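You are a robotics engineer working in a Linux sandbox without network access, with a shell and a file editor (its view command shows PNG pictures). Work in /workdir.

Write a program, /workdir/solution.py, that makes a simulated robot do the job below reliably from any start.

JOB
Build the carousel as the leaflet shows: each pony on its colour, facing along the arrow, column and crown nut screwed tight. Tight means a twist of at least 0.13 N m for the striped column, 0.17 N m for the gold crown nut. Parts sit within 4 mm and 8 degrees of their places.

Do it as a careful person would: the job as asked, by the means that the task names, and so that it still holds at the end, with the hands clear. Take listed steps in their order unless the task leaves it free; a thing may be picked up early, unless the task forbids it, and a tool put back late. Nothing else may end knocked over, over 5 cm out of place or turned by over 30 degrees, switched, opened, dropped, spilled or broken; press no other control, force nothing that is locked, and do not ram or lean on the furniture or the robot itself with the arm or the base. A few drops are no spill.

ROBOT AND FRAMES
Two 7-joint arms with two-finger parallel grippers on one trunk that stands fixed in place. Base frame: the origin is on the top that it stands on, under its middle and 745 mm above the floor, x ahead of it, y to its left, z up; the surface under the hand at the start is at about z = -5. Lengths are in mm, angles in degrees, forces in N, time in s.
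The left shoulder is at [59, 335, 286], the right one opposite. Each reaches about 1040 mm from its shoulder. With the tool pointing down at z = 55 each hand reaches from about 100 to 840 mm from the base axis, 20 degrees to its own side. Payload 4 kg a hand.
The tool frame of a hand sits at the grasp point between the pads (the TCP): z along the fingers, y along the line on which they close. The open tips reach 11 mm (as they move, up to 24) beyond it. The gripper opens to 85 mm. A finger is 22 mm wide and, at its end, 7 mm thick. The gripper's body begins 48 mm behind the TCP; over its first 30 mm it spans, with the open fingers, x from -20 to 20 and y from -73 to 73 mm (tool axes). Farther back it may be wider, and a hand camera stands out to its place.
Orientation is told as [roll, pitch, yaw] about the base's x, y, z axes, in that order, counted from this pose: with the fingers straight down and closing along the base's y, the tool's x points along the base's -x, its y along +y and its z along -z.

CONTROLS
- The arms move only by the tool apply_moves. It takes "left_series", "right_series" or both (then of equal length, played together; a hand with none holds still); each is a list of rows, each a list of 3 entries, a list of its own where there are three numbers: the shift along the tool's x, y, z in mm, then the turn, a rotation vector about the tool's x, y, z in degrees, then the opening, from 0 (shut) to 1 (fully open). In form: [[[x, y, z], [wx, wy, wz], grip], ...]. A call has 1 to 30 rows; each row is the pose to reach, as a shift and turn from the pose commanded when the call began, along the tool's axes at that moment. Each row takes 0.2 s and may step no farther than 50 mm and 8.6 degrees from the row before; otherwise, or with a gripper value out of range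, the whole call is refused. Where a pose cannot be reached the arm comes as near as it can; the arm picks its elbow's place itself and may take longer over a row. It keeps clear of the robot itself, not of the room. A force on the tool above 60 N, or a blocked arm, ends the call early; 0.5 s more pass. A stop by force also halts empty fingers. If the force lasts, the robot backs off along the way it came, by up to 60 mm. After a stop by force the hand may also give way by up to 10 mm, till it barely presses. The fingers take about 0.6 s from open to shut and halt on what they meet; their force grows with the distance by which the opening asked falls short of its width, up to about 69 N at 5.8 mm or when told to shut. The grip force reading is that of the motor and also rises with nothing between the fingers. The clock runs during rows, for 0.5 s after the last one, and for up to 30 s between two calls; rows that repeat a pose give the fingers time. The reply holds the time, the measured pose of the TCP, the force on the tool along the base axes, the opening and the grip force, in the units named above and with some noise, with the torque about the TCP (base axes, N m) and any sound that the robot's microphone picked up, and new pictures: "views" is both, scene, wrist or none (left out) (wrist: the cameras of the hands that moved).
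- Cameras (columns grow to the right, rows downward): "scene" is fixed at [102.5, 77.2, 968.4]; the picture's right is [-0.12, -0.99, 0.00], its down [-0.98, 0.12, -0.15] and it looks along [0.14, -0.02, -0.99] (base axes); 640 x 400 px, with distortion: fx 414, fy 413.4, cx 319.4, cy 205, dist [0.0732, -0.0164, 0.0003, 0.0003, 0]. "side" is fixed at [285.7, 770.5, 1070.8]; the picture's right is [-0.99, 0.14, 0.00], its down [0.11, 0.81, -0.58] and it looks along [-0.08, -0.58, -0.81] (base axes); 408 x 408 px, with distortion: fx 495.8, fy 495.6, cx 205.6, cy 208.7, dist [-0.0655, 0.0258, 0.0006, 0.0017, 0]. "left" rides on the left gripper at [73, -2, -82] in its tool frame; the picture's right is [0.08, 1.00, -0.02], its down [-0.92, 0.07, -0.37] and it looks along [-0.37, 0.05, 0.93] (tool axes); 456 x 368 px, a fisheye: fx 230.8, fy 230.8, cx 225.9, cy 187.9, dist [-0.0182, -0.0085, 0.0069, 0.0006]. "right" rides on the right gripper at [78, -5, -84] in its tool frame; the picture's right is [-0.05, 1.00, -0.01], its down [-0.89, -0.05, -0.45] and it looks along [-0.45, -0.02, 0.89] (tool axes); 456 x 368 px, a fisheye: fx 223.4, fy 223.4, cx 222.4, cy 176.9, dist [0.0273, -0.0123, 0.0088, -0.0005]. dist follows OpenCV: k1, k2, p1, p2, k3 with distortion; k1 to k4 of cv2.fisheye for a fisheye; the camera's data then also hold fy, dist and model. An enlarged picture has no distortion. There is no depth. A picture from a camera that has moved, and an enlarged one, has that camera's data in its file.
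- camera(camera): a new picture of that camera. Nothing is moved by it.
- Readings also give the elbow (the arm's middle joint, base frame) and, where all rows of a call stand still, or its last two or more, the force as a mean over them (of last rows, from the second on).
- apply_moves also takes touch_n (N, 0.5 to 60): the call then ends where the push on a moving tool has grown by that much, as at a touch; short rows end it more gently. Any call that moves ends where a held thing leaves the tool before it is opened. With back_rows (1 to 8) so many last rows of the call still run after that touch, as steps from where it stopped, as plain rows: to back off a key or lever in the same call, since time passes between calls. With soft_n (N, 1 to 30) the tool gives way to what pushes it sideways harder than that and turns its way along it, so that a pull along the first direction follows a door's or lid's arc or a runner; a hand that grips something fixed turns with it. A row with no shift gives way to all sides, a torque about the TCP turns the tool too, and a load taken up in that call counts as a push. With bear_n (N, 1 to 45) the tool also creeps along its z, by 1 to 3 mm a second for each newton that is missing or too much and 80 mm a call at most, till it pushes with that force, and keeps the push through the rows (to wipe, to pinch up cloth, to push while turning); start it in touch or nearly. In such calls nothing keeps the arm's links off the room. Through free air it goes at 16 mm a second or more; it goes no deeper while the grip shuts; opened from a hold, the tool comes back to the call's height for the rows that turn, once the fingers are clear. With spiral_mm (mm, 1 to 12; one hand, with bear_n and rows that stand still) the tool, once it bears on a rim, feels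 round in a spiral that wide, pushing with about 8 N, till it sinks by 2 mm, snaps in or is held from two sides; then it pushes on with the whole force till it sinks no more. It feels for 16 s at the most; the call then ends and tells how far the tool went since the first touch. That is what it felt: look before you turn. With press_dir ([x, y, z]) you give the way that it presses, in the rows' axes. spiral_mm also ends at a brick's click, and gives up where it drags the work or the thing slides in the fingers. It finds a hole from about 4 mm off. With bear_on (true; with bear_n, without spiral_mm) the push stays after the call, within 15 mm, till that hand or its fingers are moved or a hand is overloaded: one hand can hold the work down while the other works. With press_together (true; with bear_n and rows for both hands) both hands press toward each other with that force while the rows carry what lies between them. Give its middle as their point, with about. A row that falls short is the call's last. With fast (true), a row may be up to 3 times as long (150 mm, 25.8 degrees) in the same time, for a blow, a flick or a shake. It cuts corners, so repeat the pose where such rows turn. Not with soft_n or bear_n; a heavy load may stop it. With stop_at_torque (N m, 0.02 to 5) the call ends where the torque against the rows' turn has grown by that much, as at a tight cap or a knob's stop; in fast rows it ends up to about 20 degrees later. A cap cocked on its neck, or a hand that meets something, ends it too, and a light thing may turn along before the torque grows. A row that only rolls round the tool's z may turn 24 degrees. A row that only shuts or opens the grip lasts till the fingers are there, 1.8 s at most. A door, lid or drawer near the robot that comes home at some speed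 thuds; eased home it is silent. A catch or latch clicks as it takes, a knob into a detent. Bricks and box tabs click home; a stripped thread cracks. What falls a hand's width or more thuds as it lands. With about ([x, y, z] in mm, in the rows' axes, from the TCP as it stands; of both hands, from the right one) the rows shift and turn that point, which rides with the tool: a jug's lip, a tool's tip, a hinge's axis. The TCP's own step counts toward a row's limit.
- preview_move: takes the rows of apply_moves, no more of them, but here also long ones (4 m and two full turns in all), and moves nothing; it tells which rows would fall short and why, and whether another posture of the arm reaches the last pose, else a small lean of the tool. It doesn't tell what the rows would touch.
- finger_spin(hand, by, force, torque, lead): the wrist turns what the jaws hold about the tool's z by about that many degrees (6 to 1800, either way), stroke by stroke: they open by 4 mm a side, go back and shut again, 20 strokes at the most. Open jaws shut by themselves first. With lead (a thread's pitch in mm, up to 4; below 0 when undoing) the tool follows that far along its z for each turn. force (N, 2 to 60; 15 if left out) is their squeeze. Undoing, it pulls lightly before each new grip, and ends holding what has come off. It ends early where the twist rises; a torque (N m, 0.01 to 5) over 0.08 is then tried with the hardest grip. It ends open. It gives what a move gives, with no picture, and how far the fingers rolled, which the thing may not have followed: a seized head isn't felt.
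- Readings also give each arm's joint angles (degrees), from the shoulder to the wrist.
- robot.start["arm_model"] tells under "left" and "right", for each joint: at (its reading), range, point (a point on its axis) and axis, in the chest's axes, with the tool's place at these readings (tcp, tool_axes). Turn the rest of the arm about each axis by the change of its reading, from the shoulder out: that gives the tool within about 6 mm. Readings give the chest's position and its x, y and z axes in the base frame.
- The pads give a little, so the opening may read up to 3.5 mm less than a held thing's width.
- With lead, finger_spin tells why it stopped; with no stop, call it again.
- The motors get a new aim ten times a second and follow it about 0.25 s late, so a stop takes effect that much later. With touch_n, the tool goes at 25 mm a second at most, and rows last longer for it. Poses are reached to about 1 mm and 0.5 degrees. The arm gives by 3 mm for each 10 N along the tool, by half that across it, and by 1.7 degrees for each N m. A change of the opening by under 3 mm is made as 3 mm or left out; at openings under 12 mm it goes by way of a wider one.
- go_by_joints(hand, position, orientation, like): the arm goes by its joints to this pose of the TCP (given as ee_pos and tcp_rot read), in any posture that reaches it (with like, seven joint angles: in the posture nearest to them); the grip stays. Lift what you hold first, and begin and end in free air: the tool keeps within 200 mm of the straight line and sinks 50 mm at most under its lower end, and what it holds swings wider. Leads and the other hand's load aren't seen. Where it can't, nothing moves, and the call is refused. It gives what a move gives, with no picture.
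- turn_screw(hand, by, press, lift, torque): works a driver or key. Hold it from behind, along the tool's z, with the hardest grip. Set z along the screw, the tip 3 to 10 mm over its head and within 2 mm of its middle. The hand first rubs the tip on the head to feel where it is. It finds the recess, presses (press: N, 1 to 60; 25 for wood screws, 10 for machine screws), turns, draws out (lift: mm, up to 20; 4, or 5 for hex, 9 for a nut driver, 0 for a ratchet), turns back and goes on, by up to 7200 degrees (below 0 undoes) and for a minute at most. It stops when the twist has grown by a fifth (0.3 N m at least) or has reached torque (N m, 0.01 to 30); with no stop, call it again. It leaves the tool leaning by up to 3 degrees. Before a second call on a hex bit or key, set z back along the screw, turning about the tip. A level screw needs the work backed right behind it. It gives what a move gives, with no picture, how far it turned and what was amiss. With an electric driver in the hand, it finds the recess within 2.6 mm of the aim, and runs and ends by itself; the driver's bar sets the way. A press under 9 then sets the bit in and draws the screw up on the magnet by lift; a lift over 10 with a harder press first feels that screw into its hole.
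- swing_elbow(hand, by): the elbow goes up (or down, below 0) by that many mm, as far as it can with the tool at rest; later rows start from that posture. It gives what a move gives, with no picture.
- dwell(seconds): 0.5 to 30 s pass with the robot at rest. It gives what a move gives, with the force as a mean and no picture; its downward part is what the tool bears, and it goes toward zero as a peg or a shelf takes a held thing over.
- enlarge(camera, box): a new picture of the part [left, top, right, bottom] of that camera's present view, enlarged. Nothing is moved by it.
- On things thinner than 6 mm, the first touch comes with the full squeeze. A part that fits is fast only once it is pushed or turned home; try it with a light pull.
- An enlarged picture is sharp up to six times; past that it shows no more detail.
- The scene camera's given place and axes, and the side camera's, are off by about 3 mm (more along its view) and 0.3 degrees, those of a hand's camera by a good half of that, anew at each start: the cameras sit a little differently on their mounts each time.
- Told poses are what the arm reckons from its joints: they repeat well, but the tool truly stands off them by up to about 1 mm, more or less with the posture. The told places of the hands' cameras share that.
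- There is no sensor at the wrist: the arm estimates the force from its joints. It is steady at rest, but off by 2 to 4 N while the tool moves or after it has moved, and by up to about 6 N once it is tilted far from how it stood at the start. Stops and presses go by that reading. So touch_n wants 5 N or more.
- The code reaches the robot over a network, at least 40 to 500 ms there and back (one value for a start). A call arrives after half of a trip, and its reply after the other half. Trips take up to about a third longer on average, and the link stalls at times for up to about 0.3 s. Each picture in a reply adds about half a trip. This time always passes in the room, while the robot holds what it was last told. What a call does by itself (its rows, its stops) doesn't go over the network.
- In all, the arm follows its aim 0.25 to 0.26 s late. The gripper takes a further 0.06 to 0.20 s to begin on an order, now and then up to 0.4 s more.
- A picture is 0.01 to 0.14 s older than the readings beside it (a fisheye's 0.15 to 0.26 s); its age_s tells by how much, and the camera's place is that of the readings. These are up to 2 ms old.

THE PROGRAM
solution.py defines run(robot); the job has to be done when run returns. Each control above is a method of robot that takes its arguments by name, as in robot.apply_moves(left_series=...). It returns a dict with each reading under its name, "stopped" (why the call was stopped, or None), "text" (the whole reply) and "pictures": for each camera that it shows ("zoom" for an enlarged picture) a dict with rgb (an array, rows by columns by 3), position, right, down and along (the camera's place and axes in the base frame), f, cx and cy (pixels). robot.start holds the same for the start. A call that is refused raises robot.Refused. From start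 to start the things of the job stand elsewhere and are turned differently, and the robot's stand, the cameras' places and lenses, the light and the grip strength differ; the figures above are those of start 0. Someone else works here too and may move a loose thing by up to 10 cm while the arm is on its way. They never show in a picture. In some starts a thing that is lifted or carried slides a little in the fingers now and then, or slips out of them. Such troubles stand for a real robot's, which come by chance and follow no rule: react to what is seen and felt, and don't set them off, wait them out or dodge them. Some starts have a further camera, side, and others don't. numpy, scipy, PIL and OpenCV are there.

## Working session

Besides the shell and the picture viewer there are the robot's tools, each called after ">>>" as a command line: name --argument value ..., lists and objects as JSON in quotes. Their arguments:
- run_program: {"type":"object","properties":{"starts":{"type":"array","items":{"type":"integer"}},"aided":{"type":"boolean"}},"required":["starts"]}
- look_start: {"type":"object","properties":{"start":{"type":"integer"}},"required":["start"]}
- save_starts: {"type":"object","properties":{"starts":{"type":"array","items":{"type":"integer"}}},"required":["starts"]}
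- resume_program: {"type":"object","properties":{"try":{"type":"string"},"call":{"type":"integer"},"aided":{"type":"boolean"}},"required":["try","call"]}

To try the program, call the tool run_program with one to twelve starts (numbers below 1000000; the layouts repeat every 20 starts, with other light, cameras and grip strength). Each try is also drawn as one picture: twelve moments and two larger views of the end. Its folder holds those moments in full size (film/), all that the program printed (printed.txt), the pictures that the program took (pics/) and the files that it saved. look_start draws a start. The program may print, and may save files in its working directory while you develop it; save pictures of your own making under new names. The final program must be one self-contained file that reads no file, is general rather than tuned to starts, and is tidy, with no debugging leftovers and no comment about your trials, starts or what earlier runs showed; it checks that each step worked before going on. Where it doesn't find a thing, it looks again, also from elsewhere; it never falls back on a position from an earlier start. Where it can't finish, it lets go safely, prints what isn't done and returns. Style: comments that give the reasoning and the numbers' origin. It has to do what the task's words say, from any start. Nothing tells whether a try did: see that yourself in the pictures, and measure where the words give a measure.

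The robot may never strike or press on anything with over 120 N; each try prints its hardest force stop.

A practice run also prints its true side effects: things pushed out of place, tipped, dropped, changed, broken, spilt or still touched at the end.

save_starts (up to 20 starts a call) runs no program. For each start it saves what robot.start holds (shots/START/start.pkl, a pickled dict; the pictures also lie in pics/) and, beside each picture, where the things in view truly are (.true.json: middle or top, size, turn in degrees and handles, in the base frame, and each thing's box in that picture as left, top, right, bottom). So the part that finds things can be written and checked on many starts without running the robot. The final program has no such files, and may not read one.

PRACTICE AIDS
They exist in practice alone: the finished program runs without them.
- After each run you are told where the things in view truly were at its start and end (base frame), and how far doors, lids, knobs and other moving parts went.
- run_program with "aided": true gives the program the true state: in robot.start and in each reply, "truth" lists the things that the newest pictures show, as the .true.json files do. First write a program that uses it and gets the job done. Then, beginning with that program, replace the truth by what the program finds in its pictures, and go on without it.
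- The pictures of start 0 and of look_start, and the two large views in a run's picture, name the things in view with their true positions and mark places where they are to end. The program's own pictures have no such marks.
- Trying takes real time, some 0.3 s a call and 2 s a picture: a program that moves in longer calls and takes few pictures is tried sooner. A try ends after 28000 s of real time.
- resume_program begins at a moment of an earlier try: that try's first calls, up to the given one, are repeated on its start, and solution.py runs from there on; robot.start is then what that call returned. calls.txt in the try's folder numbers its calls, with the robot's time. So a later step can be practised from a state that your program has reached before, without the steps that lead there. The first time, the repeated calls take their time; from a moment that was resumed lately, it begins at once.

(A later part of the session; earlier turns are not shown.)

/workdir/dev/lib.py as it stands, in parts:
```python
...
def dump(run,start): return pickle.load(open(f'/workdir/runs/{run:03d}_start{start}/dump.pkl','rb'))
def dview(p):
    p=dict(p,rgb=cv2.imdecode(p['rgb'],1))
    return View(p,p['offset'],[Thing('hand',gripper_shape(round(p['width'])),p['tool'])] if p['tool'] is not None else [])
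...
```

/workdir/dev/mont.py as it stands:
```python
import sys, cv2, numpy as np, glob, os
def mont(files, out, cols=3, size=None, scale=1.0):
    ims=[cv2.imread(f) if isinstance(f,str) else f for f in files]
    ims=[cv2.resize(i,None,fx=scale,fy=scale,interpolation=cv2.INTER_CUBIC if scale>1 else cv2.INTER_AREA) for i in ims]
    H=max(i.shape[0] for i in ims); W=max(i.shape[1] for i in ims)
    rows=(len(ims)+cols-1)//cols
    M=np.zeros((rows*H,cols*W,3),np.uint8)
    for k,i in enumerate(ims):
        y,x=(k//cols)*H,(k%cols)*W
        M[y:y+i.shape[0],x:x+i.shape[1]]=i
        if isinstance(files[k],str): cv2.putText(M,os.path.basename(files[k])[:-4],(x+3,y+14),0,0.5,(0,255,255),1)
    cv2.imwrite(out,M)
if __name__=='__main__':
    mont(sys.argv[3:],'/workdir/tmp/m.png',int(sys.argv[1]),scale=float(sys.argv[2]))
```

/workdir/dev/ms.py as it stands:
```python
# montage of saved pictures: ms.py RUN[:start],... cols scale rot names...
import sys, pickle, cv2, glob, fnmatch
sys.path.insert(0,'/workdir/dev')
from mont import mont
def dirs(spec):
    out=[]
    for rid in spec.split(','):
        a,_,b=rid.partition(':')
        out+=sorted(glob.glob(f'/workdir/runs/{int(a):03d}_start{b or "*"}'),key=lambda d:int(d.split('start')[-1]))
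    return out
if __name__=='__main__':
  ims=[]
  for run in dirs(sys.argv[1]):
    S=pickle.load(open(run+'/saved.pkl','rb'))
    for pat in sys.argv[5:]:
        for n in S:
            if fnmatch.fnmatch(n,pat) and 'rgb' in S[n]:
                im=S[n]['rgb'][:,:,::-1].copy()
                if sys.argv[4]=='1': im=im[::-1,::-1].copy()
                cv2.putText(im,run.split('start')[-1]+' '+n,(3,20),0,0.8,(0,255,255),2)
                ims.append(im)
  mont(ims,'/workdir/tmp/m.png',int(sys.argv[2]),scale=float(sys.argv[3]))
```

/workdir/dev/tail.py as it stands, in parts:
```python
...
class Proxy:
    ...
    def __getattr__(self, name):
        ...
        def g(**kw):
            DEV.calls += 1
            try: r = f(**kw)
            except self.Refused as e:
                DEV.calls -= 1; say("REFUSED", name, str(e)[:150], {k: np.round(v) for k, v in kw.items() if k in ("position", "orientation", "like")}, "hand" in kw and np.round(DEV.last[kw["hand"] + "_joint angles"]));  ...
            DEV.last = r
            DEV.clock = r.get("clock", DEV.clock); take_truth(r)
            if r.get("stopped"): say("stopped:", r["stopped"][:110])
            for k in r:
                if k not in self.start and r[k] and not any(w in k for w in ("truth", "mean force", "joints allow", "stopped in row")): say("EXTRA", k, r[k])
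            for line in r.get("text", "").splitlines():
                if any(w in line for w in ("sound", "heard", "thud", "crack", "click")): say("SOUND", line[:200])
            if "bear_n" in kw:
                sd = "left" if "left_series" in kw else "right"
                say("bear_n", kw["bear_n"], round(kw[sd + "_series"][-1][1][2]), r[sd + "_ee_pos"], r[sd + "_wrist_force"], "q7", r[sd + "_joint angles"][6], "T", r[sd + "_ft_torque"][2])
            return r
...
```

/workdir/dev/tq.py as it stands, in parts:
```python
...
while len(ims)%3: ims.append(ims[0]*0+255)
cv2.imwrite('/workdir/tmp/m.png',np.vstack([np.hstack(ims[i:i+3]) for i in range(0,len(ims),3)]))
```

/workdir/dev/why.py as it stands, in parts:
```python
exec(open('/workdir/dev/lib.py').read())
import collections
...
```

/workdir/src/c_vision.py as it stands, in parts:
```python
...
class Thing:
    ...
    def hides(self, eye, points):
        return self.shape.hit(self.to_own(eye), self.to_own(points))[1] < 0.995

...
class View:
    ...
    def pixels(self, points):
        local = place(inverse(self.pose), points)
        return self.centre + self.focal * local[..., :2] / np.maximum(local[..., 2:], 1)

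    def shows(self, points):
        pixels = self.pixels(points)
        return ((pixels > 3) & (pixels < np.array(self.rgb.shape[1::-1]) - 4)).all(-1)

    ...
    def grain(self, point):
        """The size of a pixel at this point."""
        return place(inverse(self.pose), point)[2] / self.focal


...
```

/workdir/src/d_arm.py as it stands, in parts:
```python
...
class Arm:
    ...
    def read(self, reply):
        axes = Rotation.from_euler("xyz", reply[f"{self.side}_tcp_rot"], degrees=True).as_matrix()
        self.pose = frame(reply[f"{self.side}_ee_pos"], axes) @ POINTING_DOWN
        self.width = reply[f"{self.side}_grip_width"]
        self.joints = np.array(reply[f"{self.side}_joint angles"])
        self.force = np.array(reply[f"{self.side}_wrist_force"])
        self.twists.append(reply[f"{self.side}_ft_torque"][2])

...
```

>>> run_program --starts '[1,3,4,5,6,18,19,8]' --aided true

```text
start 1: the program ran to its end; ended at 3155 s after 1583 calls; force stops 2, the hardest at 73 N; side effects: none; picture: runs/017_start1/film.png
truly, at the start (base frame, mm): pink carousel pony middle [239.0, 244.0, 52.0], turned -79.0 degrees; teal carousel pony middle [256.0, 153.0, 52.0], turned -79.0 degrees; purple carousel pony middle [334.0, 168.0, 52.0], turned -79.0 degrees; yellow carousel pony middle [316.0, 259.0, 52.0], turned -79.0 degrees; striped canopy middle [433.0, -187.0, 25.0], turned -126.0 degrees; blue pennant middle [282.0, 314.0, 3.0], turned -8.0 degrees; striped column middle [312.0, -112.0, 69.0], turned -60.0 degrees; gold crown nut middle [250.0, -86.0, 15.0], turned 156.0 degrees; carousel leaflet middle [630.0, 6.0, 129.0], turned -79.0 degrees; carousel platform middle [336.0, 11.0, 20.0], turned -79.0 degrees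; green work board middle [354.0, 15.0, 6.0], turned -79.0 degrees; toilet roll middle [574.0, 376.0, 45.0], turned -72.0 degrees; pink t-shirt middle [476.0, -445.0, 28.0], its own corners (two of the hem, then the upper outer ends) [[496.0, -522.0, -2.0], [474.0, -453.0, -2.0], [563.0, -378.0, -3.0], [411.0, -514.0, -3.0]], the middle of its top edge [482.0, -359.0, 1.0], 20% lying open
truly, at the end (base frame, mm): pink carousel pony middle [315.0, -95.0, 58.0], turned -74.0 degrees; teal carousel pony middle [377.0, -126.0, 58.0], turned 16.0 degrees; purple carousel pony middle [408.0, -63.0, 58.0], turned 106.0 degrees; yellow carousel pony middle [345.0, -32.0, 58.0], turned -164.0 degrees; striped canopy middle [361.0, -79.0, 126.0], turned -143.0 degrees; blue pennant middle [282.0, 315.0, 3.0], turned -12.0 degrees; striped column middle [361.0, -79.0, 92.0], turned -17.0 degrees; gold crown nut middle [361.0, -79.0, 166.0], turned -124.0 degrees; toilet roll middle [574.0, 376.0, 45.0], turned -72.0 degrees; green work board middle [355.0, 15.0, 6.0], turned -79.0 degrees; carousel leaflet middle [630.0, 6.0, 129.0], turned -79.0 degrees; carousel platform middle [361.0, -79.0, 20.0], turned -74.0 degrees
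[  79  154.6]   TESTDROP column 0.61
[ 111  206.3] !! the column does not go down
[ 404  722.1]   TESTDROP canopy 0.19
[ 409  729.8] !! the canopy slipped out of the fingers
[ 752 1226.4] !! the canopy is not where it was
[ 849 1472.4] !! the canopy is not to be found
[ 961 1743.5] !! the canopy is not to be found
[1065 1982.9] !! the canopy is not to be found
[1583 3155.0] built 6 tries 16 cpu 444 pics 350

start 3: the program ran to its end; ended at 1158 s after 694 calls; force stops 0; side effects: none; picture: runs/017_start3/film.png
truly, at the start (base frame, mm): pink carousel pony middle [285.0, 174.0, 46.0], turned -86.0 degrees; teal carousel pony middle [197.0, 265.0, 46.0], turned -86.0 degrees; purple carousel pony middle [204.0, 169.0, 46.0], turned -86.0 degrees; yellow carousel pony middle [279.0, 270.0, 46.0], turned -86.0 degrees; striped canopy middle [340.0, -161.0, 20.0], turned 85.0 degrees; blue pennant middle [273.0, 333.0, -3.0], turned -50.0 degrees; striped column middle [215.0, -136.0, 63.0], turned -117.0 degrees; gold crown nut middle [191.0, -211.0, 9.0], turned -89.0 degrees; carousel leaflet middle [560.0, -6.0, 123.0], turned -87.0 degrees; pink t-shirt middle [349.0, -458.0, 23.0], its own corners (two of the hem, then the upper outer ends) [[360.0, -537.0, -8.0], [346.0, -465.0, -8.0], [444.0, -402.0, -8.0], [277.0, -518.0, -8.0]], the middle of its top edge [366.0, -373.0, -4.0], 20% lying open; green work board middle [287.0, 14.0, 0.0], turned -86.0 degrees; carousel platform middle [267.0, 12.0, 14.0], turned -86.0 degrees
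truly, at the end (base frame, mm): pink carousel pony middle [220.0, 14.0, 52.0], turned -93.0 degrees; teal carousel pony middle [271.0, -38.0, 52.0], turned -3.0 degrees; purple carousel pony middle [322.0, 13.0, 52.0], turned 87.0 degrees; yellow carousel pony middle [271.0, 64.0, 52.0], turned 177.0 degrees; striped canopy middle [271.0, 13.0, 120.0], turned 87.0 degrees; blue pennant middle [271.0, 1.0, 189.0], turned -91.0 degrees; striped column middle [271.0, 13.0, 87.0], turned 32.0 degrees; gold crown nut middle [271.0, 13.0, 160.0], turned 80.0 degrees; carousel platform middle [271.0, 13.0, 14.0], turned -93.0 degrees; green work board middle [287.0, 13.0, 0.0], turned -86.0 degrees; pink t-shirt middle [349.0, -458.0, 23.0], its own corners (two of the hem, then the upper outer ends) [[360.0, -537.0, -8.0], [346.0, -465.0, -8.0], [444.0, -402.0, -8.0], [277.0, -518.0, -8.0]], the middle of its top edge [366.0, -373.0, -4.0], 20% lying open; carousel leaflet middle [560.0, -6.0, 123.0], turned -87.0 degrees
[ 201  332.6]   TESTDROP teal pony 0.07
[ 206  338.6] !! the teal pony slipped out of the fingers
[ 366  631.5]   TESTDROP canopy 0.53
[ 371  638.3] !! the canopy slipped out of the fingers
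[ 603  999.5] !! nothing bears the pennant
[ 693 1158.3] built 8 tries 21 cpu 76 pics 96

start 4: the program ran to its end; ended at 1084 s after 565 calls; force stops 0; side effects: none; picture: runs/017_start4/film.png
truly, at the start (base frame, mm): pink carousel pony middle [333.0, 144.0, 53.0], turned -98.0 degrees; teal carousel pony middle [252.0, 156.0, 53.0], turned -98.0 degrees; purple carousel pony middle [239.0, 61.0, 53.0], turned -98.0 degrees; yellow carousel pony middle [319.0, 50.0, 53.0], turned -98.0 degrees; striped canopy middle [297.0, -328.0, 26.0], turned 107.0 degrees; blue pennant middle [389.0, 103.0, 5.0], turned -70.0 degrees; striped column middle [162.0, -245.0, 71.0], turned 86.0 degrees; gold crown nut middle [116.0, -207.0, 7.0], turned 164.0 degrees; carousel leaflet middle [548.0, -125.0, 128.0], turned -95.0 degrees; pink t-shirt middle [252.0, -581.0, 28.0], its own corners (two of the hem, then the upper outer ends) [[245.0, -660.0, -3.0], [247.0, -587.0, -3.0], [356.0, -546.0, -3.0], [168.0, -625.0, -3.0]], the middle of its top edge [285.0, -501.0, 1.0], 20% lying open; toy giraffe middle [597.0, 243.0, 55.0], turned 117.0 degrees; green work board middle [288.0, -106.0, 6.0], turned -98.0 degrees; carousel platform middle [269.0, -104.0, 20.0], turned -98.0 degrees
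truly, at the end (base frame, mm): pink carousel pony middle [329.0, 143.0, 53.0], turned -98.0 degrees; teal carousel pony middle [263.0, -154.0, 59.0], turned -9.0 degrees; purple carousel pony middle [308.0, -92.0, 32.0], turned -152.0 degrees; yellow carousel pony middle [319.0, 48.0, 53.0], turned -98.0 degrees; striped canopy middle [297.0, -327.0, 26.0], turned 107.0 degrees; blue pennant middle [389.0, 103.0, 5.0], turned -70.0 degrees; striped column middle [269.0, -104.0, 95.0], turned 14.0 degrees; gold crown nut middle [359.0, -207.0, 19.0], turned -85.0 degrees; carousel platform middle [269.0, -104.0, 20.0], turned -99.0 degrees; green work board middle [288.0, -106.0, 6.0], turned -98.0 degrees; jacket middle [-41.0, 730.0, 318.0], turned -3.0 degrees; carousel leaflet middle [548.0, -125.0, 128.0], turned -95.0 degrees; soap dispenser middle [369.0, 342.0, 78.0], turned -43.0 degrees
[  49  119.0] !! no clear way for the right hand
[  81  181.9]   TESTDROP column 0.37
[ 123  254.1] !! the column slipped out of the fingers
[ 210  464.2] !! the column is not to be found
[ 450  861.5]   TESTDROP purple pony 0.69
[ 455  867.8] !! the purple pony slipped out of the fingers
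[ 499  964.8] !! no hand gets at the purple pony
[ 511  987.3] !! no hand gets at the purple pony
[ 565 1084.0] halted
[ 565 1084.0] built 2 tries 15 cpu 122 pics 117

start 5: the program ran to its end; ended at 1625 s after 1022 calls; force stops 0; side effects: none; picture: runs/017_start5/film.png
truly, at the start (base frame, mm): pink carousel pony middle [234.0, 187.0, 49.0], turned -87.0 degrees; teal carousel pony middle [238.0, 91.0, 48.0], turned -87.0 degrees; purple carousel pony middle [320.0, 95.0, 49.0], turned -87.0 degrees; yellow carousel pony middle [315.0, 191.0, 49.0], turned -87.0 degrees; striped canopy middle [363.0, -249.0, 22.0], turned 123.0 degrees; blue pennant middle [454.0, 62.0, -1.0], turned -149.0 degrees; striped column middle [237.0, -231.0, 65.0], turned 101.0 degrees; gold crown nut middle [120.0, -122.0, 6.0], turned 60.0 degrees; carousel leaflet middle [581.0, 26.0, 125.0], turned -87.0 degrees; succulent middle [571.0, 361.0, 45.0], turned -9.0 degrees; green work board middle [317.0, -65.0, 2.0], turned -87.0 degrees; carousel platform middle [298.0, -66.0, 16.0], turned -87.0 degrees; water jug middle [321.0, 427.0, 57.0], turned 147.0 degrees; book middle [606.0, -494.0, 95.0], turned -172.0 degrees; pink t-shirt middle [369.0, -538.0, 24.0], its own corners (two of the hem, then the upper outer ends) [[377.0, -617.0, -6.0], [365.0, -545.0, -6.0], [465.0, -484.0, -7.0], [294.0, -596.0, -7.0]], the middle of its top edge [387.0, -453.0, -3.0], 20% lying open
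truly, at the end (base frame, mm): pink carousel pony middle [250.0, -63.0, 54.0], turned -92.0 degrees; teal carousel pony middle [301.0, -113.0, 54.0], turned -2.0 degrees; purple carousel pony middle [352.0, -62.0, 54.0], turned 88.0 degrees; yellow carousel pony middle [300.0, -12.0, 54.0], turned 178.0 degrees; striped canopy middle [300.0, -62.0, 123.0], turned 150.0 degrees; blue pennant middle [300.0, -74.0, 192.0], turned -90.0 degrees; striped column middle [301.0, -62.0, 89.0], turned 26.0 degrees; gold crown nut middle [301.0, -62.0, 163.0], turned -112.0 degrees; carousel platform middle [301.0, -62.0, 16.0], turned -92.0 degrees; green work board middle [318.0, -63.0, 2.0], turned -88.0 degrees; pink t-shirt middle [369.0, -538.0, 24.0], its own corners (two of the hem, then the upper outer ends) [[377.0, -617.0, -6.0], [365.0, -545.0, -6.0], [465.0, -484.0, -7.0], [294.0, -596.0, -7.0]], the middle of its top edge [387.0, -453.0, -3.0], 20% lying open; carousel leaflet middle [583.0, 26.0, 125.0], turned -87.0 degrees
[  85  178.6]   TESTDROP column 0.09
[  90  185.8] !! the column slipped out of the fingers
[ 543  929.7]   TESTDROP nut 0.42
[ 548  937.6] !! the nut slipped out of the fingers
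[ 932 1446.7] !! no hand gets at the pennant
[ 955 1490.2] !! the fingers missed the pennant
[1022 1625.2] built 8 tries 24 cpu 81 pics 104

start 6: the program ran to its end; ended at 612 s after 363 calls; force stops 0; side effects: none; picture: runs/017_start6/film.png
truly, at the start (base frame, mm): pink carousel pony middle [285.0, 231.0, 50.0], turned -100.0 degrees; teal carousel pony middle [351.0, 119.0, 50.0], turned -100.0 degrees; purple carousel pony middle [269.0, 135.0, 50.0], turned -100.0 degrees; yellow carousel pony middle [366.0, 216.0, 50.0], turned -100.0 degrees; striped canopy middle [313.0, -280.0, 23.0], turned -105.0 degrees; blue pennant middle [469.0, 141.0, 2.0], turned 140.0 degrees; striped column middle [218.0, -150.0, 67.0], turned -18.0 degrees; gold crown nut middle [143.0, -267.0, 13.0], turned -158.0 degrees; carousel leaflet middle [589.0, -44.0, 126.0], turned -101.0 degrees; carousel platform middle [294.0, -36.0, 17.0], turned -100.0 degrees; green work board middle [314.0, -39.0, 4.0], turned -100.0 degrees; pink t-shirt middle [263.0, -512.0, 26.0], its own corners (two of the hem, then the upper outer ends) [[254.0, -591.0, -5.0], [258.0, -518.0, -5.0], [369.0, -480.0, -5.0], [178.0, -553.0, -5.0]], the middle of its top edge [300.0, -433.0, -1.0], 20% lying open
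truly, at the end (base frame, mm): pink carousel pony middle [286.0, 231.0, 50.0], turned -100.0 degrees; teal carousel pony middle [234.0, -224.0, 12.0], turned 33.0 degrees; purple carousel pony middle [269.0, 134.0, 50.0], turned -100.0 degrees; yellow carousel pony middle [364.0, 218.0, 50.0], turned -100.0 degrees; striped canopy middle [313.0, -279.0, 23.0], turned -105.0 degrees; blue pennant middle [469.0, 145.0, 2.0], turned 131.0 degrees; striped column middle [297.0, -32.0, 91.0], turned -157.0 degrees; gold crown nut middle [409.0, -24.0, 16.0], turned -69.0 degrees; carousel platform middle [297.0, -32.0, 17.0], turned -106.0 degrees; green work board middle [314.0, -38.0, 4.0], turned -100.0 degrees; jacket middle [10.0, 807.0, 316.0], turned -5.0 degrees; carousel leaflet middle [589.0, -44.0, 126.0], turned -101.0 degrees
[ 270  411.3]   TESTDROP teal pony 0.99
[ 275  417.7] !! the teal pony slipped out of the fingers
[ 297  453.7] !! no hand gets at the teal pony
[ 309  481.8] !! no hand gets at the teal pony
[ 321  510.0] !! no hand gets at the teal pony
[ 333  538.2] !! no hand gets at the teal pony
[ 345  566.4] !! no hand gets at the teal pony
[ 363  612.0] halted
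[ 363  612.0] built 1 tries 10 cpu 66 pics 69

start 18: the program ran to its end; ended at 1666 s after 790 calls; force stops 0; side effects: none; picture: runs/017_start18/film.png
truly, at the start (base frame, mm): pink carousel pony middle [196.0, 134.0, 48.0], turned -89.0 degrees; teal carousel pony middle [194.0, 232.0, 48.0], turned -89.0 degrees; purple carousel pony middle [277.0, 234.0, 48.0], turned -89.0 degrees; yellow carousel pony middle [279.0, 136.0, 48.0], turned -89.0 degrees; striped canopy middle [323.0, -206.0, 21.0], turned 48.0 degrees; blue pennant middle [252.0, 220.0, 0.0], turned -25.0 degrees; striped column middle [193.0, -175.0, 65.0], turned -52.0 degrees; gold crown nut middle [39.0, -113.0, 4.0], turned 71.0 degrees; carousel leaflet middle [538.0, 32.0, 124.0], turned -90.0 degrees; toilet roll middle [538.0, 426.0, 40.0], turned 147.0 degrees; skittle middle [235.0, 435.0, 70.0], turned -32.0 degrees; carousel platform middle [253.0, -27.0, 15.0], turned -89.0 degrees; green work board middle [273.0, -26.0, 1.0], turned -89.0 degrees
truly, at the end (base frame, mm): pink carousel pony middle [208.0, -62.0, 46.0], turned -97.0 degrees; teal carousel pony middle [253.0, -81.0, 54.0], turned -3.0 degrees; purple carousel pony middle [305.0, -30.0, 54.0], turned 87.0 degrees; yellow carousel pony middle [279.0, 134.0, 48.0], turned -89.0 degrees; striped canopy middle [323.0, -206.0, 21.0], turned 48.0 degrees; blue pennant middle [253.0, 219.0, 0.0], turned -25.0 degrees; striped column middle [254.0, -29.0, 89.0], turned 105.0 degrees; gold crown nut middle [372.0, -324.0, 14.0], turned 73.0 degrees; green work board middle [273.0, -27.0, 1.0], turned -89.0 degrees; carousel platform middle [254.0, -29.0, 15.0], turned -93.0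 degrees; carousel leaflet middle [538.0, 32.0, 124.0], turned -90.0 degrees; skittle middle [235.0, 435.0, 70.0], turned -32.0 degrees; toilet roll middle [538.0, 426.0, 40.0], turned 147.0 degrees; jacket middle [-187.0, 746.0, 313.0], turned 6.0 degrees
[ 302  552.0]   TESTDROP pink pony 0.78
[ 307  558.0] !! the pink pony slipped out of the fingers
[ 389  749.1] !! the pink pony is not to be found
[ 468  931.1] !! the pink pony is not to be found
[ 547 1113.2] !! the pink pony is not to be found
[ 626 1292.5] !! the pink pony is not to be found
[ 705 1471.2] !! the pink pony is not to be found
[ 790 1665.5] halted
[ 790 1665.5] built 3 tries 14 cpu 292 pics 205

start 19: the program ran to its end; ended at 1425 s after 863 calls; force stops 0; side effects: none; picture: runs/017_start19/film.png
truly, at the start (base frame, mm): pink carousel pony middle [133.0, 186.0, 52.0], turned -81.0 degrees; teal carousel pony middle [148.0, 92.0, 52.0], turned -81.0 degrees; purple carousel pony middle [228.0, 104.0, 52.0], turned -81.0 degrees; yellow carousel pony middle [213.0, 197.0, 52.0], turned -81.0 degrees; striped canopy middle [299.0, -248.0, 26.0], turned 84.0 degrees; blue pennant middle [333.0, 243.0, 5.0], turned 86.0 degrees; striped column middle [186.0, -207.0, 68.0], turned -145.0 degrees; gold crown nut middle [98.0, -100.0, 12.0], turned -128.0 degrees; carousel leaflet middle [509.0, 8.0, 131.0], turned -82.0 degrees; pink t-shirt middle [348.0, -518.0, 30.0], its own corners (two of the hem, then the upper outer ends) [[365.0, -595.0, 0.0], [345.0, -525.0, 0.0], [438.0, -453.0, 0.0], [281.0, -584.0, 0.0]], the middle of its top edge [357.0, -431.0, 4.0], 20% lying open; green work board middle [243.0, -53.0, 8.0], turned -81.0 degrees; carousel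 platform middle [224.0, -56.0, 21.0], turned -81.0 degrees
truly, at the end (base frame, mm): pink carousel pony middle [134.0, 183.0, 52.0], turned -81.0 degrees; teal carousel pony middle [164.0, 5.0, 37.0], turned -80.0 degrees; purple carousel pony middle [229.0, 102.0, 52.0], turned -81.0 degrees; yellow carousel pony middle [213.0, 196.0, 52.0], turned -81.0 degrees; striped canopy middle [300.0, -249.0, 27.0], turned 84.0 degrees; blue pennant middle [329.0, 247.0, 6.0], turned 76.0 degrees; striped column middle [224.0, -61.0, 91.0], turned 74.0 degrees; gold crown nut middle [319.0, 20.0, 20.0], turned 92.0 degrees; carousel platform middle [224.0, -61.0, 21.0], turned -90.0 degrees; green work board middle [244.0, -54.0, 8.0], turned -81.0 degrees; carousel leaflet middle [509.0, 8.0, 131.0], turned -82.0 degrees; humidifier tank middle [297.0, 442.0, 59.0], turned -19.0 degrees
[  87  181.8] !! the right hand fell short
[ 415  578.0]   TESTDROP teal pony 0.28
[ 420  584.1] !! the teal pony slipped out of the fingers
[ 493  728.1] !! the teal pony is not to be found
[ 565  865.0] !! the teal pony is not to be found
[ 639 1007.9] !! the teal pony is not to be found
[ 711 1142.4] !! the teal pony is not to be found
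[ 863 1425.1] halted
[ 863 1425.1] built 1 tries 10 cpu 236 pics 200

start 8: the program ran to its end; ended at 1617 s after 1073 calls; force stops 0; side effects: none; picture: runs/017_start8/film.png
truly, at the start (base frame, mm): pink carousel pony middle [194.0, 240.0, 51.0], turned -76.0 degrees; teal carousel pony middle [273.0, 259.0, 52.0], turned -76.0 degrees; purple carousel pony middle [298.0, 166.0, 51.0], turned -76.0 degrees; yellow carousel pony middle [218.0, 147.0, 51.0], turned -76.0 degrees; striped canopy middle [411.0, -165.0, 24.0], turned -127.0 degrees; blue pennant middle [350.0, 179.0, 3.0], turned -30.0 degrees; striped column middle [279.0, -133.0, 69.0], turned 18.0 degrees; gold crown nut middle [314.0, -289.0, 14.0], turned -144.0 degrees; carousel leaflet middle [589.0, 66.0, 127.0], turned -74.0 degrees; carousel platform middle [309.0, 4.0, 18.0], turned -76.0 degrees; green work board middle [328.0, 9.0, 4.0], turned -76.0 degrees; skittle middle [325.0, 505.0, 73.0], turned 30.0 degrees; pink t-shirt middle [474.0, -444.0, 26.0], its own corners (two of the hem, then the upper outer ends) [[498.0, -519.0, -4.0], [472.0, -451.0, -4.0], [557.0, -372.0, -5.0], [413.0, -516.0, -5.0]], the middle of its top edge [475.0, -357.0, -1.0], 20% lying open
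truly, at the end (base frame, mm): pink carousel pony middle [260.0, -5.0, 57.0], turned -78.0 degrees; teal carousel pony middle [323.0, -41.0, 57.0], turned 12.0 degrees; purple carousel pony middle [359.0, 22.0, 57.0], turned 102.0 degrees; yellow carousel pony middle [219.0, 146.0, 51.0], turned -76.0 degrees; striped canopy middle [412.0, -164.0, 24.0], turned -127.0 degrees; blue pennant middle [355.0, 171.0, 3.0], turned -50.0 degrees; striped column middle [310.0, 9.0, 93.0], turned -117.0 degrees; gold crown nut middle [329.0, -228.0, 17.0], turned 178.0 degrees; carousel platform middle [310.0, 9.0, 18.0], turned -78.0 degrees; green work board middle [328.0, 10.0, 4.0], turned -76.0 degrees; carousel leaflet middle [589.0, 66.0, 127.0], turned -74.0 degrees; water jug middle [260.0, -544.0, 59.0], turned -72.0 degrees; skittle middle [325.0, 505.0, 73.0], turned 30.0 degrees
[ 260  397.4]   TESTDROP teal pony 0.22
[ 265  403.3] !! the teal pony slipped out of the fingers
[ 459  758.8]   TESTDROP yellow pony 0.17
[ 464  764.9] !! the yellow pony slipped out of the fingers
[ 840 1248.9] !! the yellow pony does not go down
[ 893 1340.5] !! no clear way for the left hand
[ 996 1486.4] !! it found no way there; nothing moved
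[1064 1617.2] halted
[1064 1617.2] built 4 tries 19 cpu 79 pics 98
```

```bash
cd /workdir; cat > dev/endv.py <<'E'
# endv.py RUN start:name[:call] ... last close view that shows the true thing
exec(open('/workdir/dev/lib.py').read())
KEY = {"nut": "crown nut", "column": "striped column", "canopy": "striped canopy", "pennant": "blue pennant","platform":"carousel platform"}
ims=[]
for a in sys.argv[2:]:
    s,n,*c=a.split(':'); D=dump(int(sys.argv[1]),int(s))['views']; key=KEY.get(n,n+' carousel pony')
    for k in sorted(D,reverse=True):
        if c and k>int(c[0]): continue
        p=D[k]; t=next((t for t in p['truth'] or [] if key in t['name']),None)
        if t and p['side']:
            v=dview(p); C=np.array(t['centre'])
            if v.shows(C[None])[0] and not v.hands[0].hides(v.eye,C[None])[0]:
                u=v.pixels(C); r=70/v.grain(C); M=np.array([[200/r,0,200-u[0]*200/r],[0,200/r,200-u[1]*200/r]])
                im=cv2.warpAffine(v.rgb[:,:,::-1].clip(0,255).astype(np.uint8),M,(400,400),flags=cv2.INTER_CUBIC); cv2.putText(im,f"{a} @{k} tilt {t['tilt']}",(3,18),0,.6,(0,255,255),2); ims.append(im); break
while len(ims)%3: ims.append(ims[0]*0)
cv2.imwrite('/workdir/tmp/m.png',np.vstack([np.hstack(ims[i:i+3]) for i in range(0,len(ims),3)]))
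E
python3 dev/endv.py 17 4:purple 6:teal 18:pink 19:teal 8:yellow:800 1:canopy:760
```

```text
(no output)
```

View /workdir/tmp/m.png

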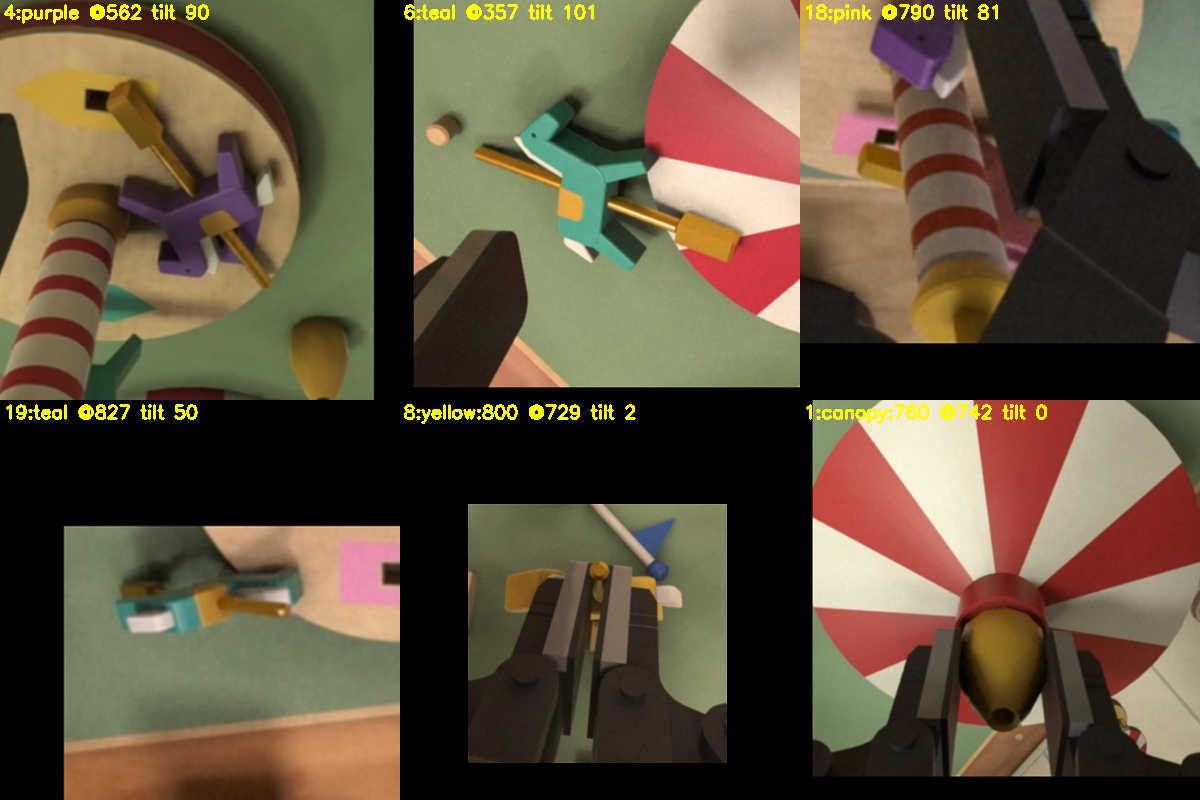

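```bash
cd /workdir && cat > dev/lg.sh <<'E'
#!/bin/bash
# lg.sh RUN START FROMCALL TOCALL [grep -E pattern] [exclude]
awk -v a=$3 -v b=$4 '{n=substr($0,2,4)+0} n>=a && n<=b' /workdir/runs/$(printf %03d $1)_start$2/log.txt | grep -E "${5:-.}" | grep -vE "${6:-bear_n|set_fingers|measure board|measure ->|measure [a-z ]*$|changed by as much|withdraw|release|grasp|left \[ ?-?[01]\.[0-9]* +-?[01]\.[0-9]* +-?[01]\.[0-9]* *\]}" | sed 's/  */ /g; s/\[ /[/g; s/ \]/]/g; s/^\[\([0-9]*\) [0-9.]*\]/\1/; s/slide {.*} left/sl/; s/moved \[[^]]*\] //; s/ age 0//' | uniq | cut -c1-${W:-170}
E
dev/lg.sh 17 1 76 125; echo ...; grep -n "stopped" runs/017_start1/log.txt | grep -v "changed by as much" | cut -c1-200; dev/lg.sh 17 1 735 775
```

```text
77 put 
79 TESTDROP column 0.61
85 fit#22 check_load column m=0.39 [334.4 9. 53.6] yaw -3.9 lean 1.0 | err [1.1 -0.1 28.2] yaw 61 tilt 1
85 fit#23 check_load column m=0.42 [332.2 9.5 47.3] yaw -2.8 lean 1.7 | err [-3.1 1. 21.9] yaw 62 tilt 1
85 fit#24 check_load column m=0.38 [334.4 9. 53.6] yaw -4.0 lean 1.0 | err [1.1 -0.1 28.2] yaw 61 tilt 1
85 fit#25 check_load column m=0.41 [331.6 9.6 48.9] yaw -3.2 lean 1.9 | err [-3.8 1.3 23.5] yaw 62 tilt 1
85 fit#26 check_load column m=0.38 [379.9 -6.9 69.] yaw 9.9 lean 42.7 | err [3.4 -1.6 26.] yaw 75 tilt 1
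85 fit#27 check_load column m=0.27 [363.7 -1.2 54.7] yaw -1.4 lean 24.7 | err [3.7 -1.2 23.3] yaw 64 tilt 1
85 fit#28 check_load column m=0.44 [332.4 9.3 45.5] yaw -5.3 lean 1.3 | err [-2. 0.8 20.1] yaw 60 tilt 1
85 fit#29 check_load column m=0.22 [328.1 10.6 49.5] yaw -2.0 lean 11.0 | err [6.5 -2. 22.9] yaw 63 tilt 1
85 fit#30 aim platform m=0.07 [336.4 9.1 23.7] yaw -76.1 lean 0.0 | err [-3.6 -15.9 -0.5] yaw 3 tilt 0
85 fit#31 aim platform m=0.90 [340.2 25.5 24.] yaw -78.8 lean 0.0 | err [0.2 0.5 -0.2] yaw 0 tilt 0
88 fit#32 check_load column m=0.39 [340.2 24.4 53.3] yaw -3.9 lean 0.5 | err [0.5 -0.1 27.9] yaw 61 tilt 1
88 fit#33 check_load column m=0.45 [338.1 25.2 47.1] yaw -0.9 lean 1.7 | err [-3.7 0.9 21.7] yaw 64 tilt 1
88 fit#34 check_load column m=0.39 [340.2 24.4 53.3] yaw -4.1 lean 0.5 | err [0.5 -0.1 27.9] yaw 61 tilt 1
88 fit#35 check_load column m=0.44 [338. 25.2 47.1] yaw -0.8 lean 1.6 | err [-3.7 0.9 21.7] yaw 64 tilt 1
88 fit#36 check_load column m=0.27 [369.2 13.2 54.8] yaw -1.5 lean 25.0 | err [3. -1.5 23.1] yaw 64 tilt 1
88 fit#37 check_load column m=0.44 [338.2 25.1 45.3] yaw -2.8 lean 0.9 | err [-2.6 0.6 20.] yaw 62 tilt 1
88 fit#38 check_load column m=0.20 [331.9 28.4 53.3] yaw -0.7 lean 11.1 | err [4. -0.9 26.7] yaw 64 tilt 1
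88 fit#39 check_load column m=0.42 [381.1 10.2 59.2] yaw 0.2 lean 30.9 | err [8.8 -3.3 24.3] yaw 65 tilt 1
88 fit#40 aim platform m=0.06 [341.9 24.7 24.] yaw -76.2 lean 0.0 | err [-3.1 -16.3 -0.2] yaw 3 tilt 0
88 fit#41 aim platform m=0.90 [345.8 41.2 24.1] yaw -79.0 lean 0.0 | err [0.8 0.2 -0.1] yaw -0 tilt 0
91 fit#42 check_load column m=0.38 [345.7 42.2 53.4] yaw -4.8 lean 0.2 | err [1. 0.2 28.] yaw 61 tilt 0
91 fit#43 check_load column m=0.44 [343. 43.2 48.7] yaw -0.4 lean 1.6 | err [-3.8 1.4 23.3] yaw 66 tilt 0
91 fit#44 check_load column m=0.39 [345.8 42.2 53.4] yaw -4.9 lean 0.2 | err [1. 0.2 28.] yaw 61 tilt 0
91 fit#45 check_load column m=0.41 [342.3 43.1 50.5] yaw -4.1 lean 1.7 | err [-4.5 2. 25.1] yaw 62 tilt 0
91 fit#46 check_load column m=0.38 [390.3 25.5 68.4] yaw 8.3 lean 42.1 | err [3.2 -1.4 25.8] yaw 74 tilt 0
91 fit#47 check_load column m=0.41 [385.9 29.2 60.5] yaw -4.3 lean 30.8 | err [8.5 -2.1 25.7] yaw 62 tilt 0
91 fit#48 check_load column m=0.24 [339.5 43.9 49.3] yaw -2.9 lean 10.8 | err [6.4 -1.8 22.8] yaw 63 tilt 0
91 fit#49 check_load column m=0.45 [343.6 42.9 45.4] yaw -2.6 lean 0.5 | err [-2. 1. 20.] yaw 63 tilt 0
91 fit#50 aim platform m=0.06 [347. 43. 24.1] yaw -80.1 lean 0.0 | err [-3. -16. -0.1] yaw -1 tilt 0
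91 fit#51 aim platform m=0.91 [351.3 59.2 24.3] yaw -79.0 lean 0.0 | err [1.3 0.2 0.1] yaw 0 tilt 0
92 sl [4.1 13.6 -11.8] [346.9 45.7 149.1] yaw 160.6 lean 179.5 F [2.8 0.2 0.3] T -0.05 w 8.7
94 sl [2.9 6.5 0.9] [349.2 52.8 157.7] yaw 160.9 lean 179.7 F [2. 1.8 -0.3] T 0.04 w 8.7
96 sl [-0. 2.1 0.7] [351. 57.2 157.9] yaw 160.8 lean 179.3 F [0.4 -2.7 0.3] T 0.03 w 8.7
97 sl [-0.1 -2.1 -0.7] [351.1 61.4 157.8] yaw 161.2 lean 179.3 F [1.5 -0.3 -2.5] T 0.01 w 8.7
99 sl [-0.1 0.3 -35.2] [351.1 59. 149.] yaw 161.1 lean 179.8 F [1.2 0.7 0.] T 0.06 w 8.7
99 plan -> right h81.5 tool [351.1 59. 149.] yaw 161.1 lean 179.8 to board tool [273.8 -1.7 97.7] yaw 176.0 lean 180.0 cpu 20
99 put 
101 swing -> right [273.6 -1.2 145.5] yaw 176.1 lean 179.8 q [58. 23. 1. 111. -0. 46. 120.] like [57. 23. -0. 111. -0. 46. 119.]
102 sl [-0.1 1.2 -9.2] [273.9 -2.9 124.9] yaw 176.0 lean 179.6 F [2.1 -0.2 -2.1] T 0.01 w 8.7
102 plan -> right h81.5 tool [273.9 -2.9 124.9] yaw 176.0 lean 179.6 to board tool [273.9 -1.5 97.7] yaw 146.0 lean 180.0 cpu 20
102 put 
104 swing -> right [273.8 -1.3 145.6] yaw 146.2 lean 179.9 q [58. 23. 2. 111. -1. 46. 90.] like [57. 23. -0. 111. -0. 46. 89.]
105 sl [0.4 0.2 -8.2] [273.5 -1.7 123.9] yaw 145.7 lean 179.9 F [3.3 0.9 -0.5] T 0.02 w 8.7
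105 plan -> right h81.5 tool [273.5 -1.7 123.9] yaw 145.7 lean 179.9 to board tool [274. -1.4 97.7] yaw 116.0 lean 180.0 cpu 21
105 put 
107 swing -> right [273.7 -1.7 145.6] yaw 116.1 lean 179.8 q [58. 23. 2. 111. -1. 46. 60.] like [57. 23. -0. 111. -0. 46. 59.]
108 sl [-0.2 -0.6 -7.2] [274.2 -0.8 122.9] yaw 115.7 lean 179.6 F [1.2 0.5 -1.2] T 0.04 w 8.7
109 sl [-0.3 0. -122.5] [274.5 -0.8 122.5] yaw 115.7 lean 179.6 F [1.3 1.6 -1.7] T 0.03 w 8.7
111 !! the column does not go down
118 fit#52 measure platform m=0.90 [357.8 78.9 24.1] yaw -79.1 lean 0.3 | err [0.8 -0.1 -0.2] yaw -0 tilt 0
118 advance column
119 swing -> right [318.3 45.7 245.3] yaw 135.1 lean 179.9 q [56. 23. 1. 89. -0. 68. 80.] like [56. 23. -0. 89. 0. 68. 79.]
124 fit#54 measure column m=0.84 [276.4 -0.8 1.9] yaw -53.1 lean 0.2 | err [1.2 -0.8 -0.7] yaw 61 tilt 0
124 misfit -> column [62.9 -95. -29.7] yaw 26.0 lean 0.2
124 plan -> right h81.5 tool [276.1 -0.8 96.8] yaw 66.9 lean 179.8 to platform tool [357.8 78.9 126.6] yaw 70.9 lean 180.0 cpu 23
...
825:[ 747 1218.9]    stopped: stopped (right hand): the force on the tool passed its limit at 65 N (the readings are from after the stop); t
827:[ 747 1218.9]    EXTRA stopped (right hand) the force on the tool passed its limit at 65 N (the readings are from after the stop); the commanded pose is now the measured one
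832:[ 749 1222.5]    stopped: stopped (right hand): the force on the tool passed its limit at 73 N (the readings are from after the stop); t
834:[ 749 1222.5]    EXTRA stopped (right hand) the force on the tool passed its limit at 73 N (the readings are from after the stop); the commanded pose is now the measured one
738 put 
742 fit#146 check_load nut m=0.56 [359.4 78.2 177.] yaw 55.9 lean 1.2 | err [0.2 -0.5 -0.6] yaw -162 tilt 0
742 fit#147 check_load nut m=0.46 [361.2 75.8 171.2] yaw 54.4 lean 3.1 | err [2.8 -3.9 -6.4] yaw -164 tilt 0
742 fit#148 aim canopy m=0.07 [357.1 82. 102.7] yaw -79.6 lean 0.0 | err [-0.9 3. -29.3] yaw 81 tilt 0
742 fit#149 aim canopy m=0.06 [359.1 83.5 102.7] yaw -81.2 lean 0.0 | err [1.1 4.5 -29.3] yaw 80 tilt 0
742 plan -> right h11 tool [359.2 78.2 207.9] yaw 129.8 lean 180.0 to board tool [315.8 -82.1 32.7] yaw 144.7 lean 178.8 cpu 55
742 put 
744 swing -> right [326.8 -66. 173.7] yaw 145.0 lean 177.4 q [42. 18. -1. 113. -2. 48. 103.] like [43. 20. 0. 117. -2. 43. 103.]
745 sl [-11.4 -16.5 -123.5] [327.2 -65.6 174.2] yaw 145.0 lean 177.9 F [3.6 0.9 -7.7] T -0.05 w 24.8
745 plan -> right h11 tool [327.2 -65.6 174.2] yaw 145.0 lean 177.9 to board tool [375.7 -99.1 32.7] yaw 144.7 lean 178.8 cpu 55
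745 put 
747 stopped: stopped (right hand): the force on the tool passed its limit at 65 N (the readings are from after the stop); t
747 EXTRA stops so far 1, the hardest at 65 N
747 EXTRA stopped (right hand) the force on the tool passed its limit at 65 N (the readings are from after the stop); the commanded pose is now the measured one
747 swing -> right [348.9 -66.8 173.1] yaw 145.2 lean 178.1 q [39. 20. -2. 109. -1. 50. 105.] like [35. 34. -0. 116. -2. 30. 111.]
747 plan -> right h11 tool [348.9 -66.8 173.1] yaw 145.2 lean 178.1 to board tool [358.8 -159. 32.7] yaw 144.7 lean 178.8 cpu 55
747 put 
748 EXTRA stops so far 1, the hardest at 65 N
749 stopped: stopped (right hand): the force on the tool passed its limit at 73 N (the readings are from after the stop); t
749 EXTRA stops so far 2, the hardest at 73 N
749 EXTRA stopped (right hand) the force on the tool passed its limit at 73 N (the readings are from after the stop); the commanded pose is now the measured one
749 swing -> right [362.6 -80.9 173.2] yaw 145.6 lean 177.5 q [35. 20. -3. 110. -2. 50. 108.] like [29. 31. 0. 124. -2. 25. 118.]
750 EXTRA stops so far 2, the hardest at 73 N
750 sl [0.1 0.1 -173.4] [362.5 -81. 173.4] yaw 145.6 lean 177.5 F [2.9 0.7 -5.2] T 0.00 w 24.8
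751 EXTRA stops so far 2, the hardest at 73 N
752 EXTRA stops so far 2, the hardest at 73 N
752 !! the canopy is not where it was
753 EXTRA stops so far 2, the hardest at 73 N
753 swing -> right [371.3 23. 234.] yaw -180.0 lean 179.8 q [48. 26. -1. 87. 0. 67. 131.] like [49. 25. -0. 87. 0. 67. 131.]
754 EXTRA stops so far 2, the hardest at 73 N
755 EXTRA stops so far 2, the hardest at 73 N
757 EXTRA stops so far 2, the hardest at 73 N
758 EXTRA stops so far 2, the hardest at 73 N
759 fit#150 measure canopy m=0.03 [368.9 63.8 118.8] yaw -80.6 lean 6.4 | err [10.3 141.7 15.7] yaw 62 tilt 0
759 spot -> canopy m=0.06 [398.8 -66.1 1.5] yaw 13.8 lean 0.8| err [38.2 12.9 -101.5] yaw 157 tilt 0
759 fit#151 measure canopy m=0.05 [379.4 -40.3 57.2] yaw 15.2 lean 7.2 | err [16.7 36.4 -46.] yaw 158 tilt 0
759 spot -> canopy m=0.14 [360.1 -146.2 4.5] yaw 30.0 lean 8.0| err [1.3 -69.6 -98.7] yaw 173 tilt 0
759 fit#152 measure canopy m=0.17 [358.8 -149.6 4.1] yaw 32.5 lean 15.5 | err [4. -70.9 -99.7] yaw 175 tilt 0
760 EXTRA stops so far 2, the hardest at 73 N
761 spot -> canopy m=0.54 [398. -198.7 3.9] yaw 37.4 lean 0.1| err [37.1 -119.6 -99.1] yaw -180 tilt 0
762 EXTRA stops so far 2, the hardest at 73 N
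762 swing -> right [342.5 -211.6 195.5] yaw 89.8 lean 179.9 q [24. 8. 2. 120. -0. 51. 68.] like [23. 8. -0. 120. 0. 51. 67.]
763 EXTRA stops so far 2, the hardest at 73 N
764 EXTRA stops so far 2, the hardest at 73 N
766 EXTRA stops so far 2, the hardest at 73 N
767 EXTRA stops so far 2, the hardest at 73 N
768 fit#153 measure canopy m=0.03 [398.2 -181.1 24.9] yaw 31.3 lean 9.5 | err [35.7 -98.6 -78.4] yaw 174 tilt 0
768 spot -> canopy m=0.05 [473.9 -65. 1.3] yaw 49.3 lean 0.9| err [112.9 13.7 -101.7] yaw -168 tilt 0
768 fit#154 measure canopy m=0.06 [429. -83.7 54.9] yaw 51.9 lean 13.4 | err [71.7 -8.5 -48.7] yaw -165 tilt 0
768 spot -> canopy m=0.05 [389.9 -75.5 2.6] yaw 53.9 lean 1.7| err [28.5 3. -100.4] yaw -163 tilt 0
768 fit#155 measure canopy m=0.09 [405.2 -76.4 24.8] yaw 48.5 lean 14.1 | err [48.5 -1. -78.8] yaw -169 tilt 0
769 EXTRA stops so far 2, the hardest at 73 N
770 EXTRA stops so far 2, the hardest at 73 N
770 swing -> right [200.2 -572. 380.] yaw 29.9 lean 179.9 q [-55. -5. 5. 98. 0. 87. 90.] like [-60. -5. -0. 98. 0. 87. 90.]
```

```bash
cd /workdir && sed -i 's/"stopped in row")): say/"stopped", "stops so far")): say/' dev/tail.py; dev/lg.sh 17 1 404 738 "!!|advance|misfit|plan|canopy m=0.[4-9]|measure platform m|column m=0.[3-9]" | cut -c1-150 | head -40; echo; dev/lg.sh 17 1 404 738 "slide" | awk '{print $1,$5,$6,$7,$13,$14,$15}' | awk 'NR%4==1' | head -30
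```

```text
407 plan -> right h37 tool [412.3 -154.9 225.2] yaw 83.7 lean 179.7 to board tool [440.8 -139.7 57.1] yaw 70.9 lean 179.8 cpu 37
409 !! the canopy slipped out of the fingers
417 fit#117 measure platform m=0.57 [358.9 78.3 24.3] yaw -79.7 lean 0.4 | err [1. -0.7 0.1] yaw 0 tilt 0
417 fit#118 measure platform m=0.07 [475. 64.6 30.1] yaw 101.3 lean 8.0 | err [116.4 -14.3 6.] yaw -179 tilt 0
417 fit#119 measure platform m=0.57 [358.9 78.3 24.3] yaw -79.7 lean 0.4 | err [1. -0.7 0.1] yaw 0 tilt 0
417 advance canopy
424 spot -> canopy m=0.94 [413.5 -153.9 2.8] yaw 56.8 lean 0.2| err [0.4 0.1 0.8] yaw 180 tilt 0
424 fit#122 measure canopy m=0.93 [413.5 -154.1 2.5] yaw 56.8 lean 0.2 | err [0.4 -0.1 0.5] yaw 180 tilt 0
424 misfit -> canopy [238.4 12.3 -100.] yaw 136.5 lean 0.2
424 plan -> right h37 tool [413.3 -154.1 58.] yaw 41.8 lean 179.8 to column tool [358.9 78.3 158.1] yaw 25.3 lean 180.0 cpu 47
428 fit#124 sight canopy m=0.93 [412.4 -154.6 2.] yaw 56.8 lean 0.3 | err [-0.6 -0.5 0.1] yaw 180 tilt 0
428 fit#125 sight canopy m=0.93 [412.4 -154.6 2.] yaw 56.8 lean 0.3 | err [-0.6 -0.5 0.1] yaw 180 tilt 0
437 fit#126 aim column m=0.64 [357.7 77.8 24.9] yaw -80.5 lean 0.0 | err [-0.3 -1.2 -0.4] yaw -57 tilt 0
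437 fit#127 aim column m=0.64 [357.6 77.8 24.9] yaw -80.5 lean 0.0 | err [-0.4 -1.2 -0.4] yaw -56 tilt 0
440 fit#128 check_load canopy m=0.88 [358. 77.1 169.] yaw 40.9 lean 0.2 | err [-0. -1. -1.] yaw 180 tilt 0
440 fit#129 check_load canopy m=0.88 [358. 77.1 168.9] yaw 40.9 lean 0.2 | err [-0. -1. -1.] yaw 180 tilt 0
446 advance canopy
453 fit#130 measure canopy m=0.83 [357.4 77.2 102.4] yaw 39.9 lean 0.4 | err [-0.5 -0.7 -0.6] yaw 180 tilt 0
453 fit#132 misfit column m=0.12 [357.2 78.1 24.7] yaw -80.5 lean 0.0 | err [-0.8 -0.9 -0.6] yaw -56 tilt 0
453 misfit -> canopy [0.5 -0.3 -0.1] yaw 120.4 lean 0.4
453 advance nut
459 misfit -> nut [312.7 -95.6 -154.7] yaw 143.1 lean 0.9
459 plan -> right h11 tool [316.9 -246.3 31.] yaw 123.0 lean 179.1 to canopy tool [357.7 77.8 185.7] yaw 129.9 lean 180.0 cpu 51
472 fit#139 aim canopy m=0.92 [358.7 78.3 102.7] yaw -80.2 lean 0.0 | err [0.7 0.3 -0.3] yaw 60 tilt 0
472 fit#140 aim canopy m=0.92 [358.7 78.3 102.7] yaw -80.2 lean 0.0 | err [0.7 0.3 -0.3] yaw 60 tilt 0
722 advance nut
730 fit#143 misfit canopy m=0.08 [358.2 80.3 103.5] yaw -90.1 lean 0.0 | err [-6.8 -5.7 0.5] yaw 70 tilt 0
730 misfit -> nut [-5.3 7.7 -8.4] yaw 141.2 lean 0.1
730 plan -> right h11 tool [365.3 84.8 177.6] yaw 136.0 lean 179.9 to canopy tool [358.7 78.3 186.] yaw 129.8 lean 180.0 cpu 54

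444 -14.1] [358.7 78.6 F [2.2 0.5
491 -15.7] [359.6 78.6 F [1.2 -0.1
```

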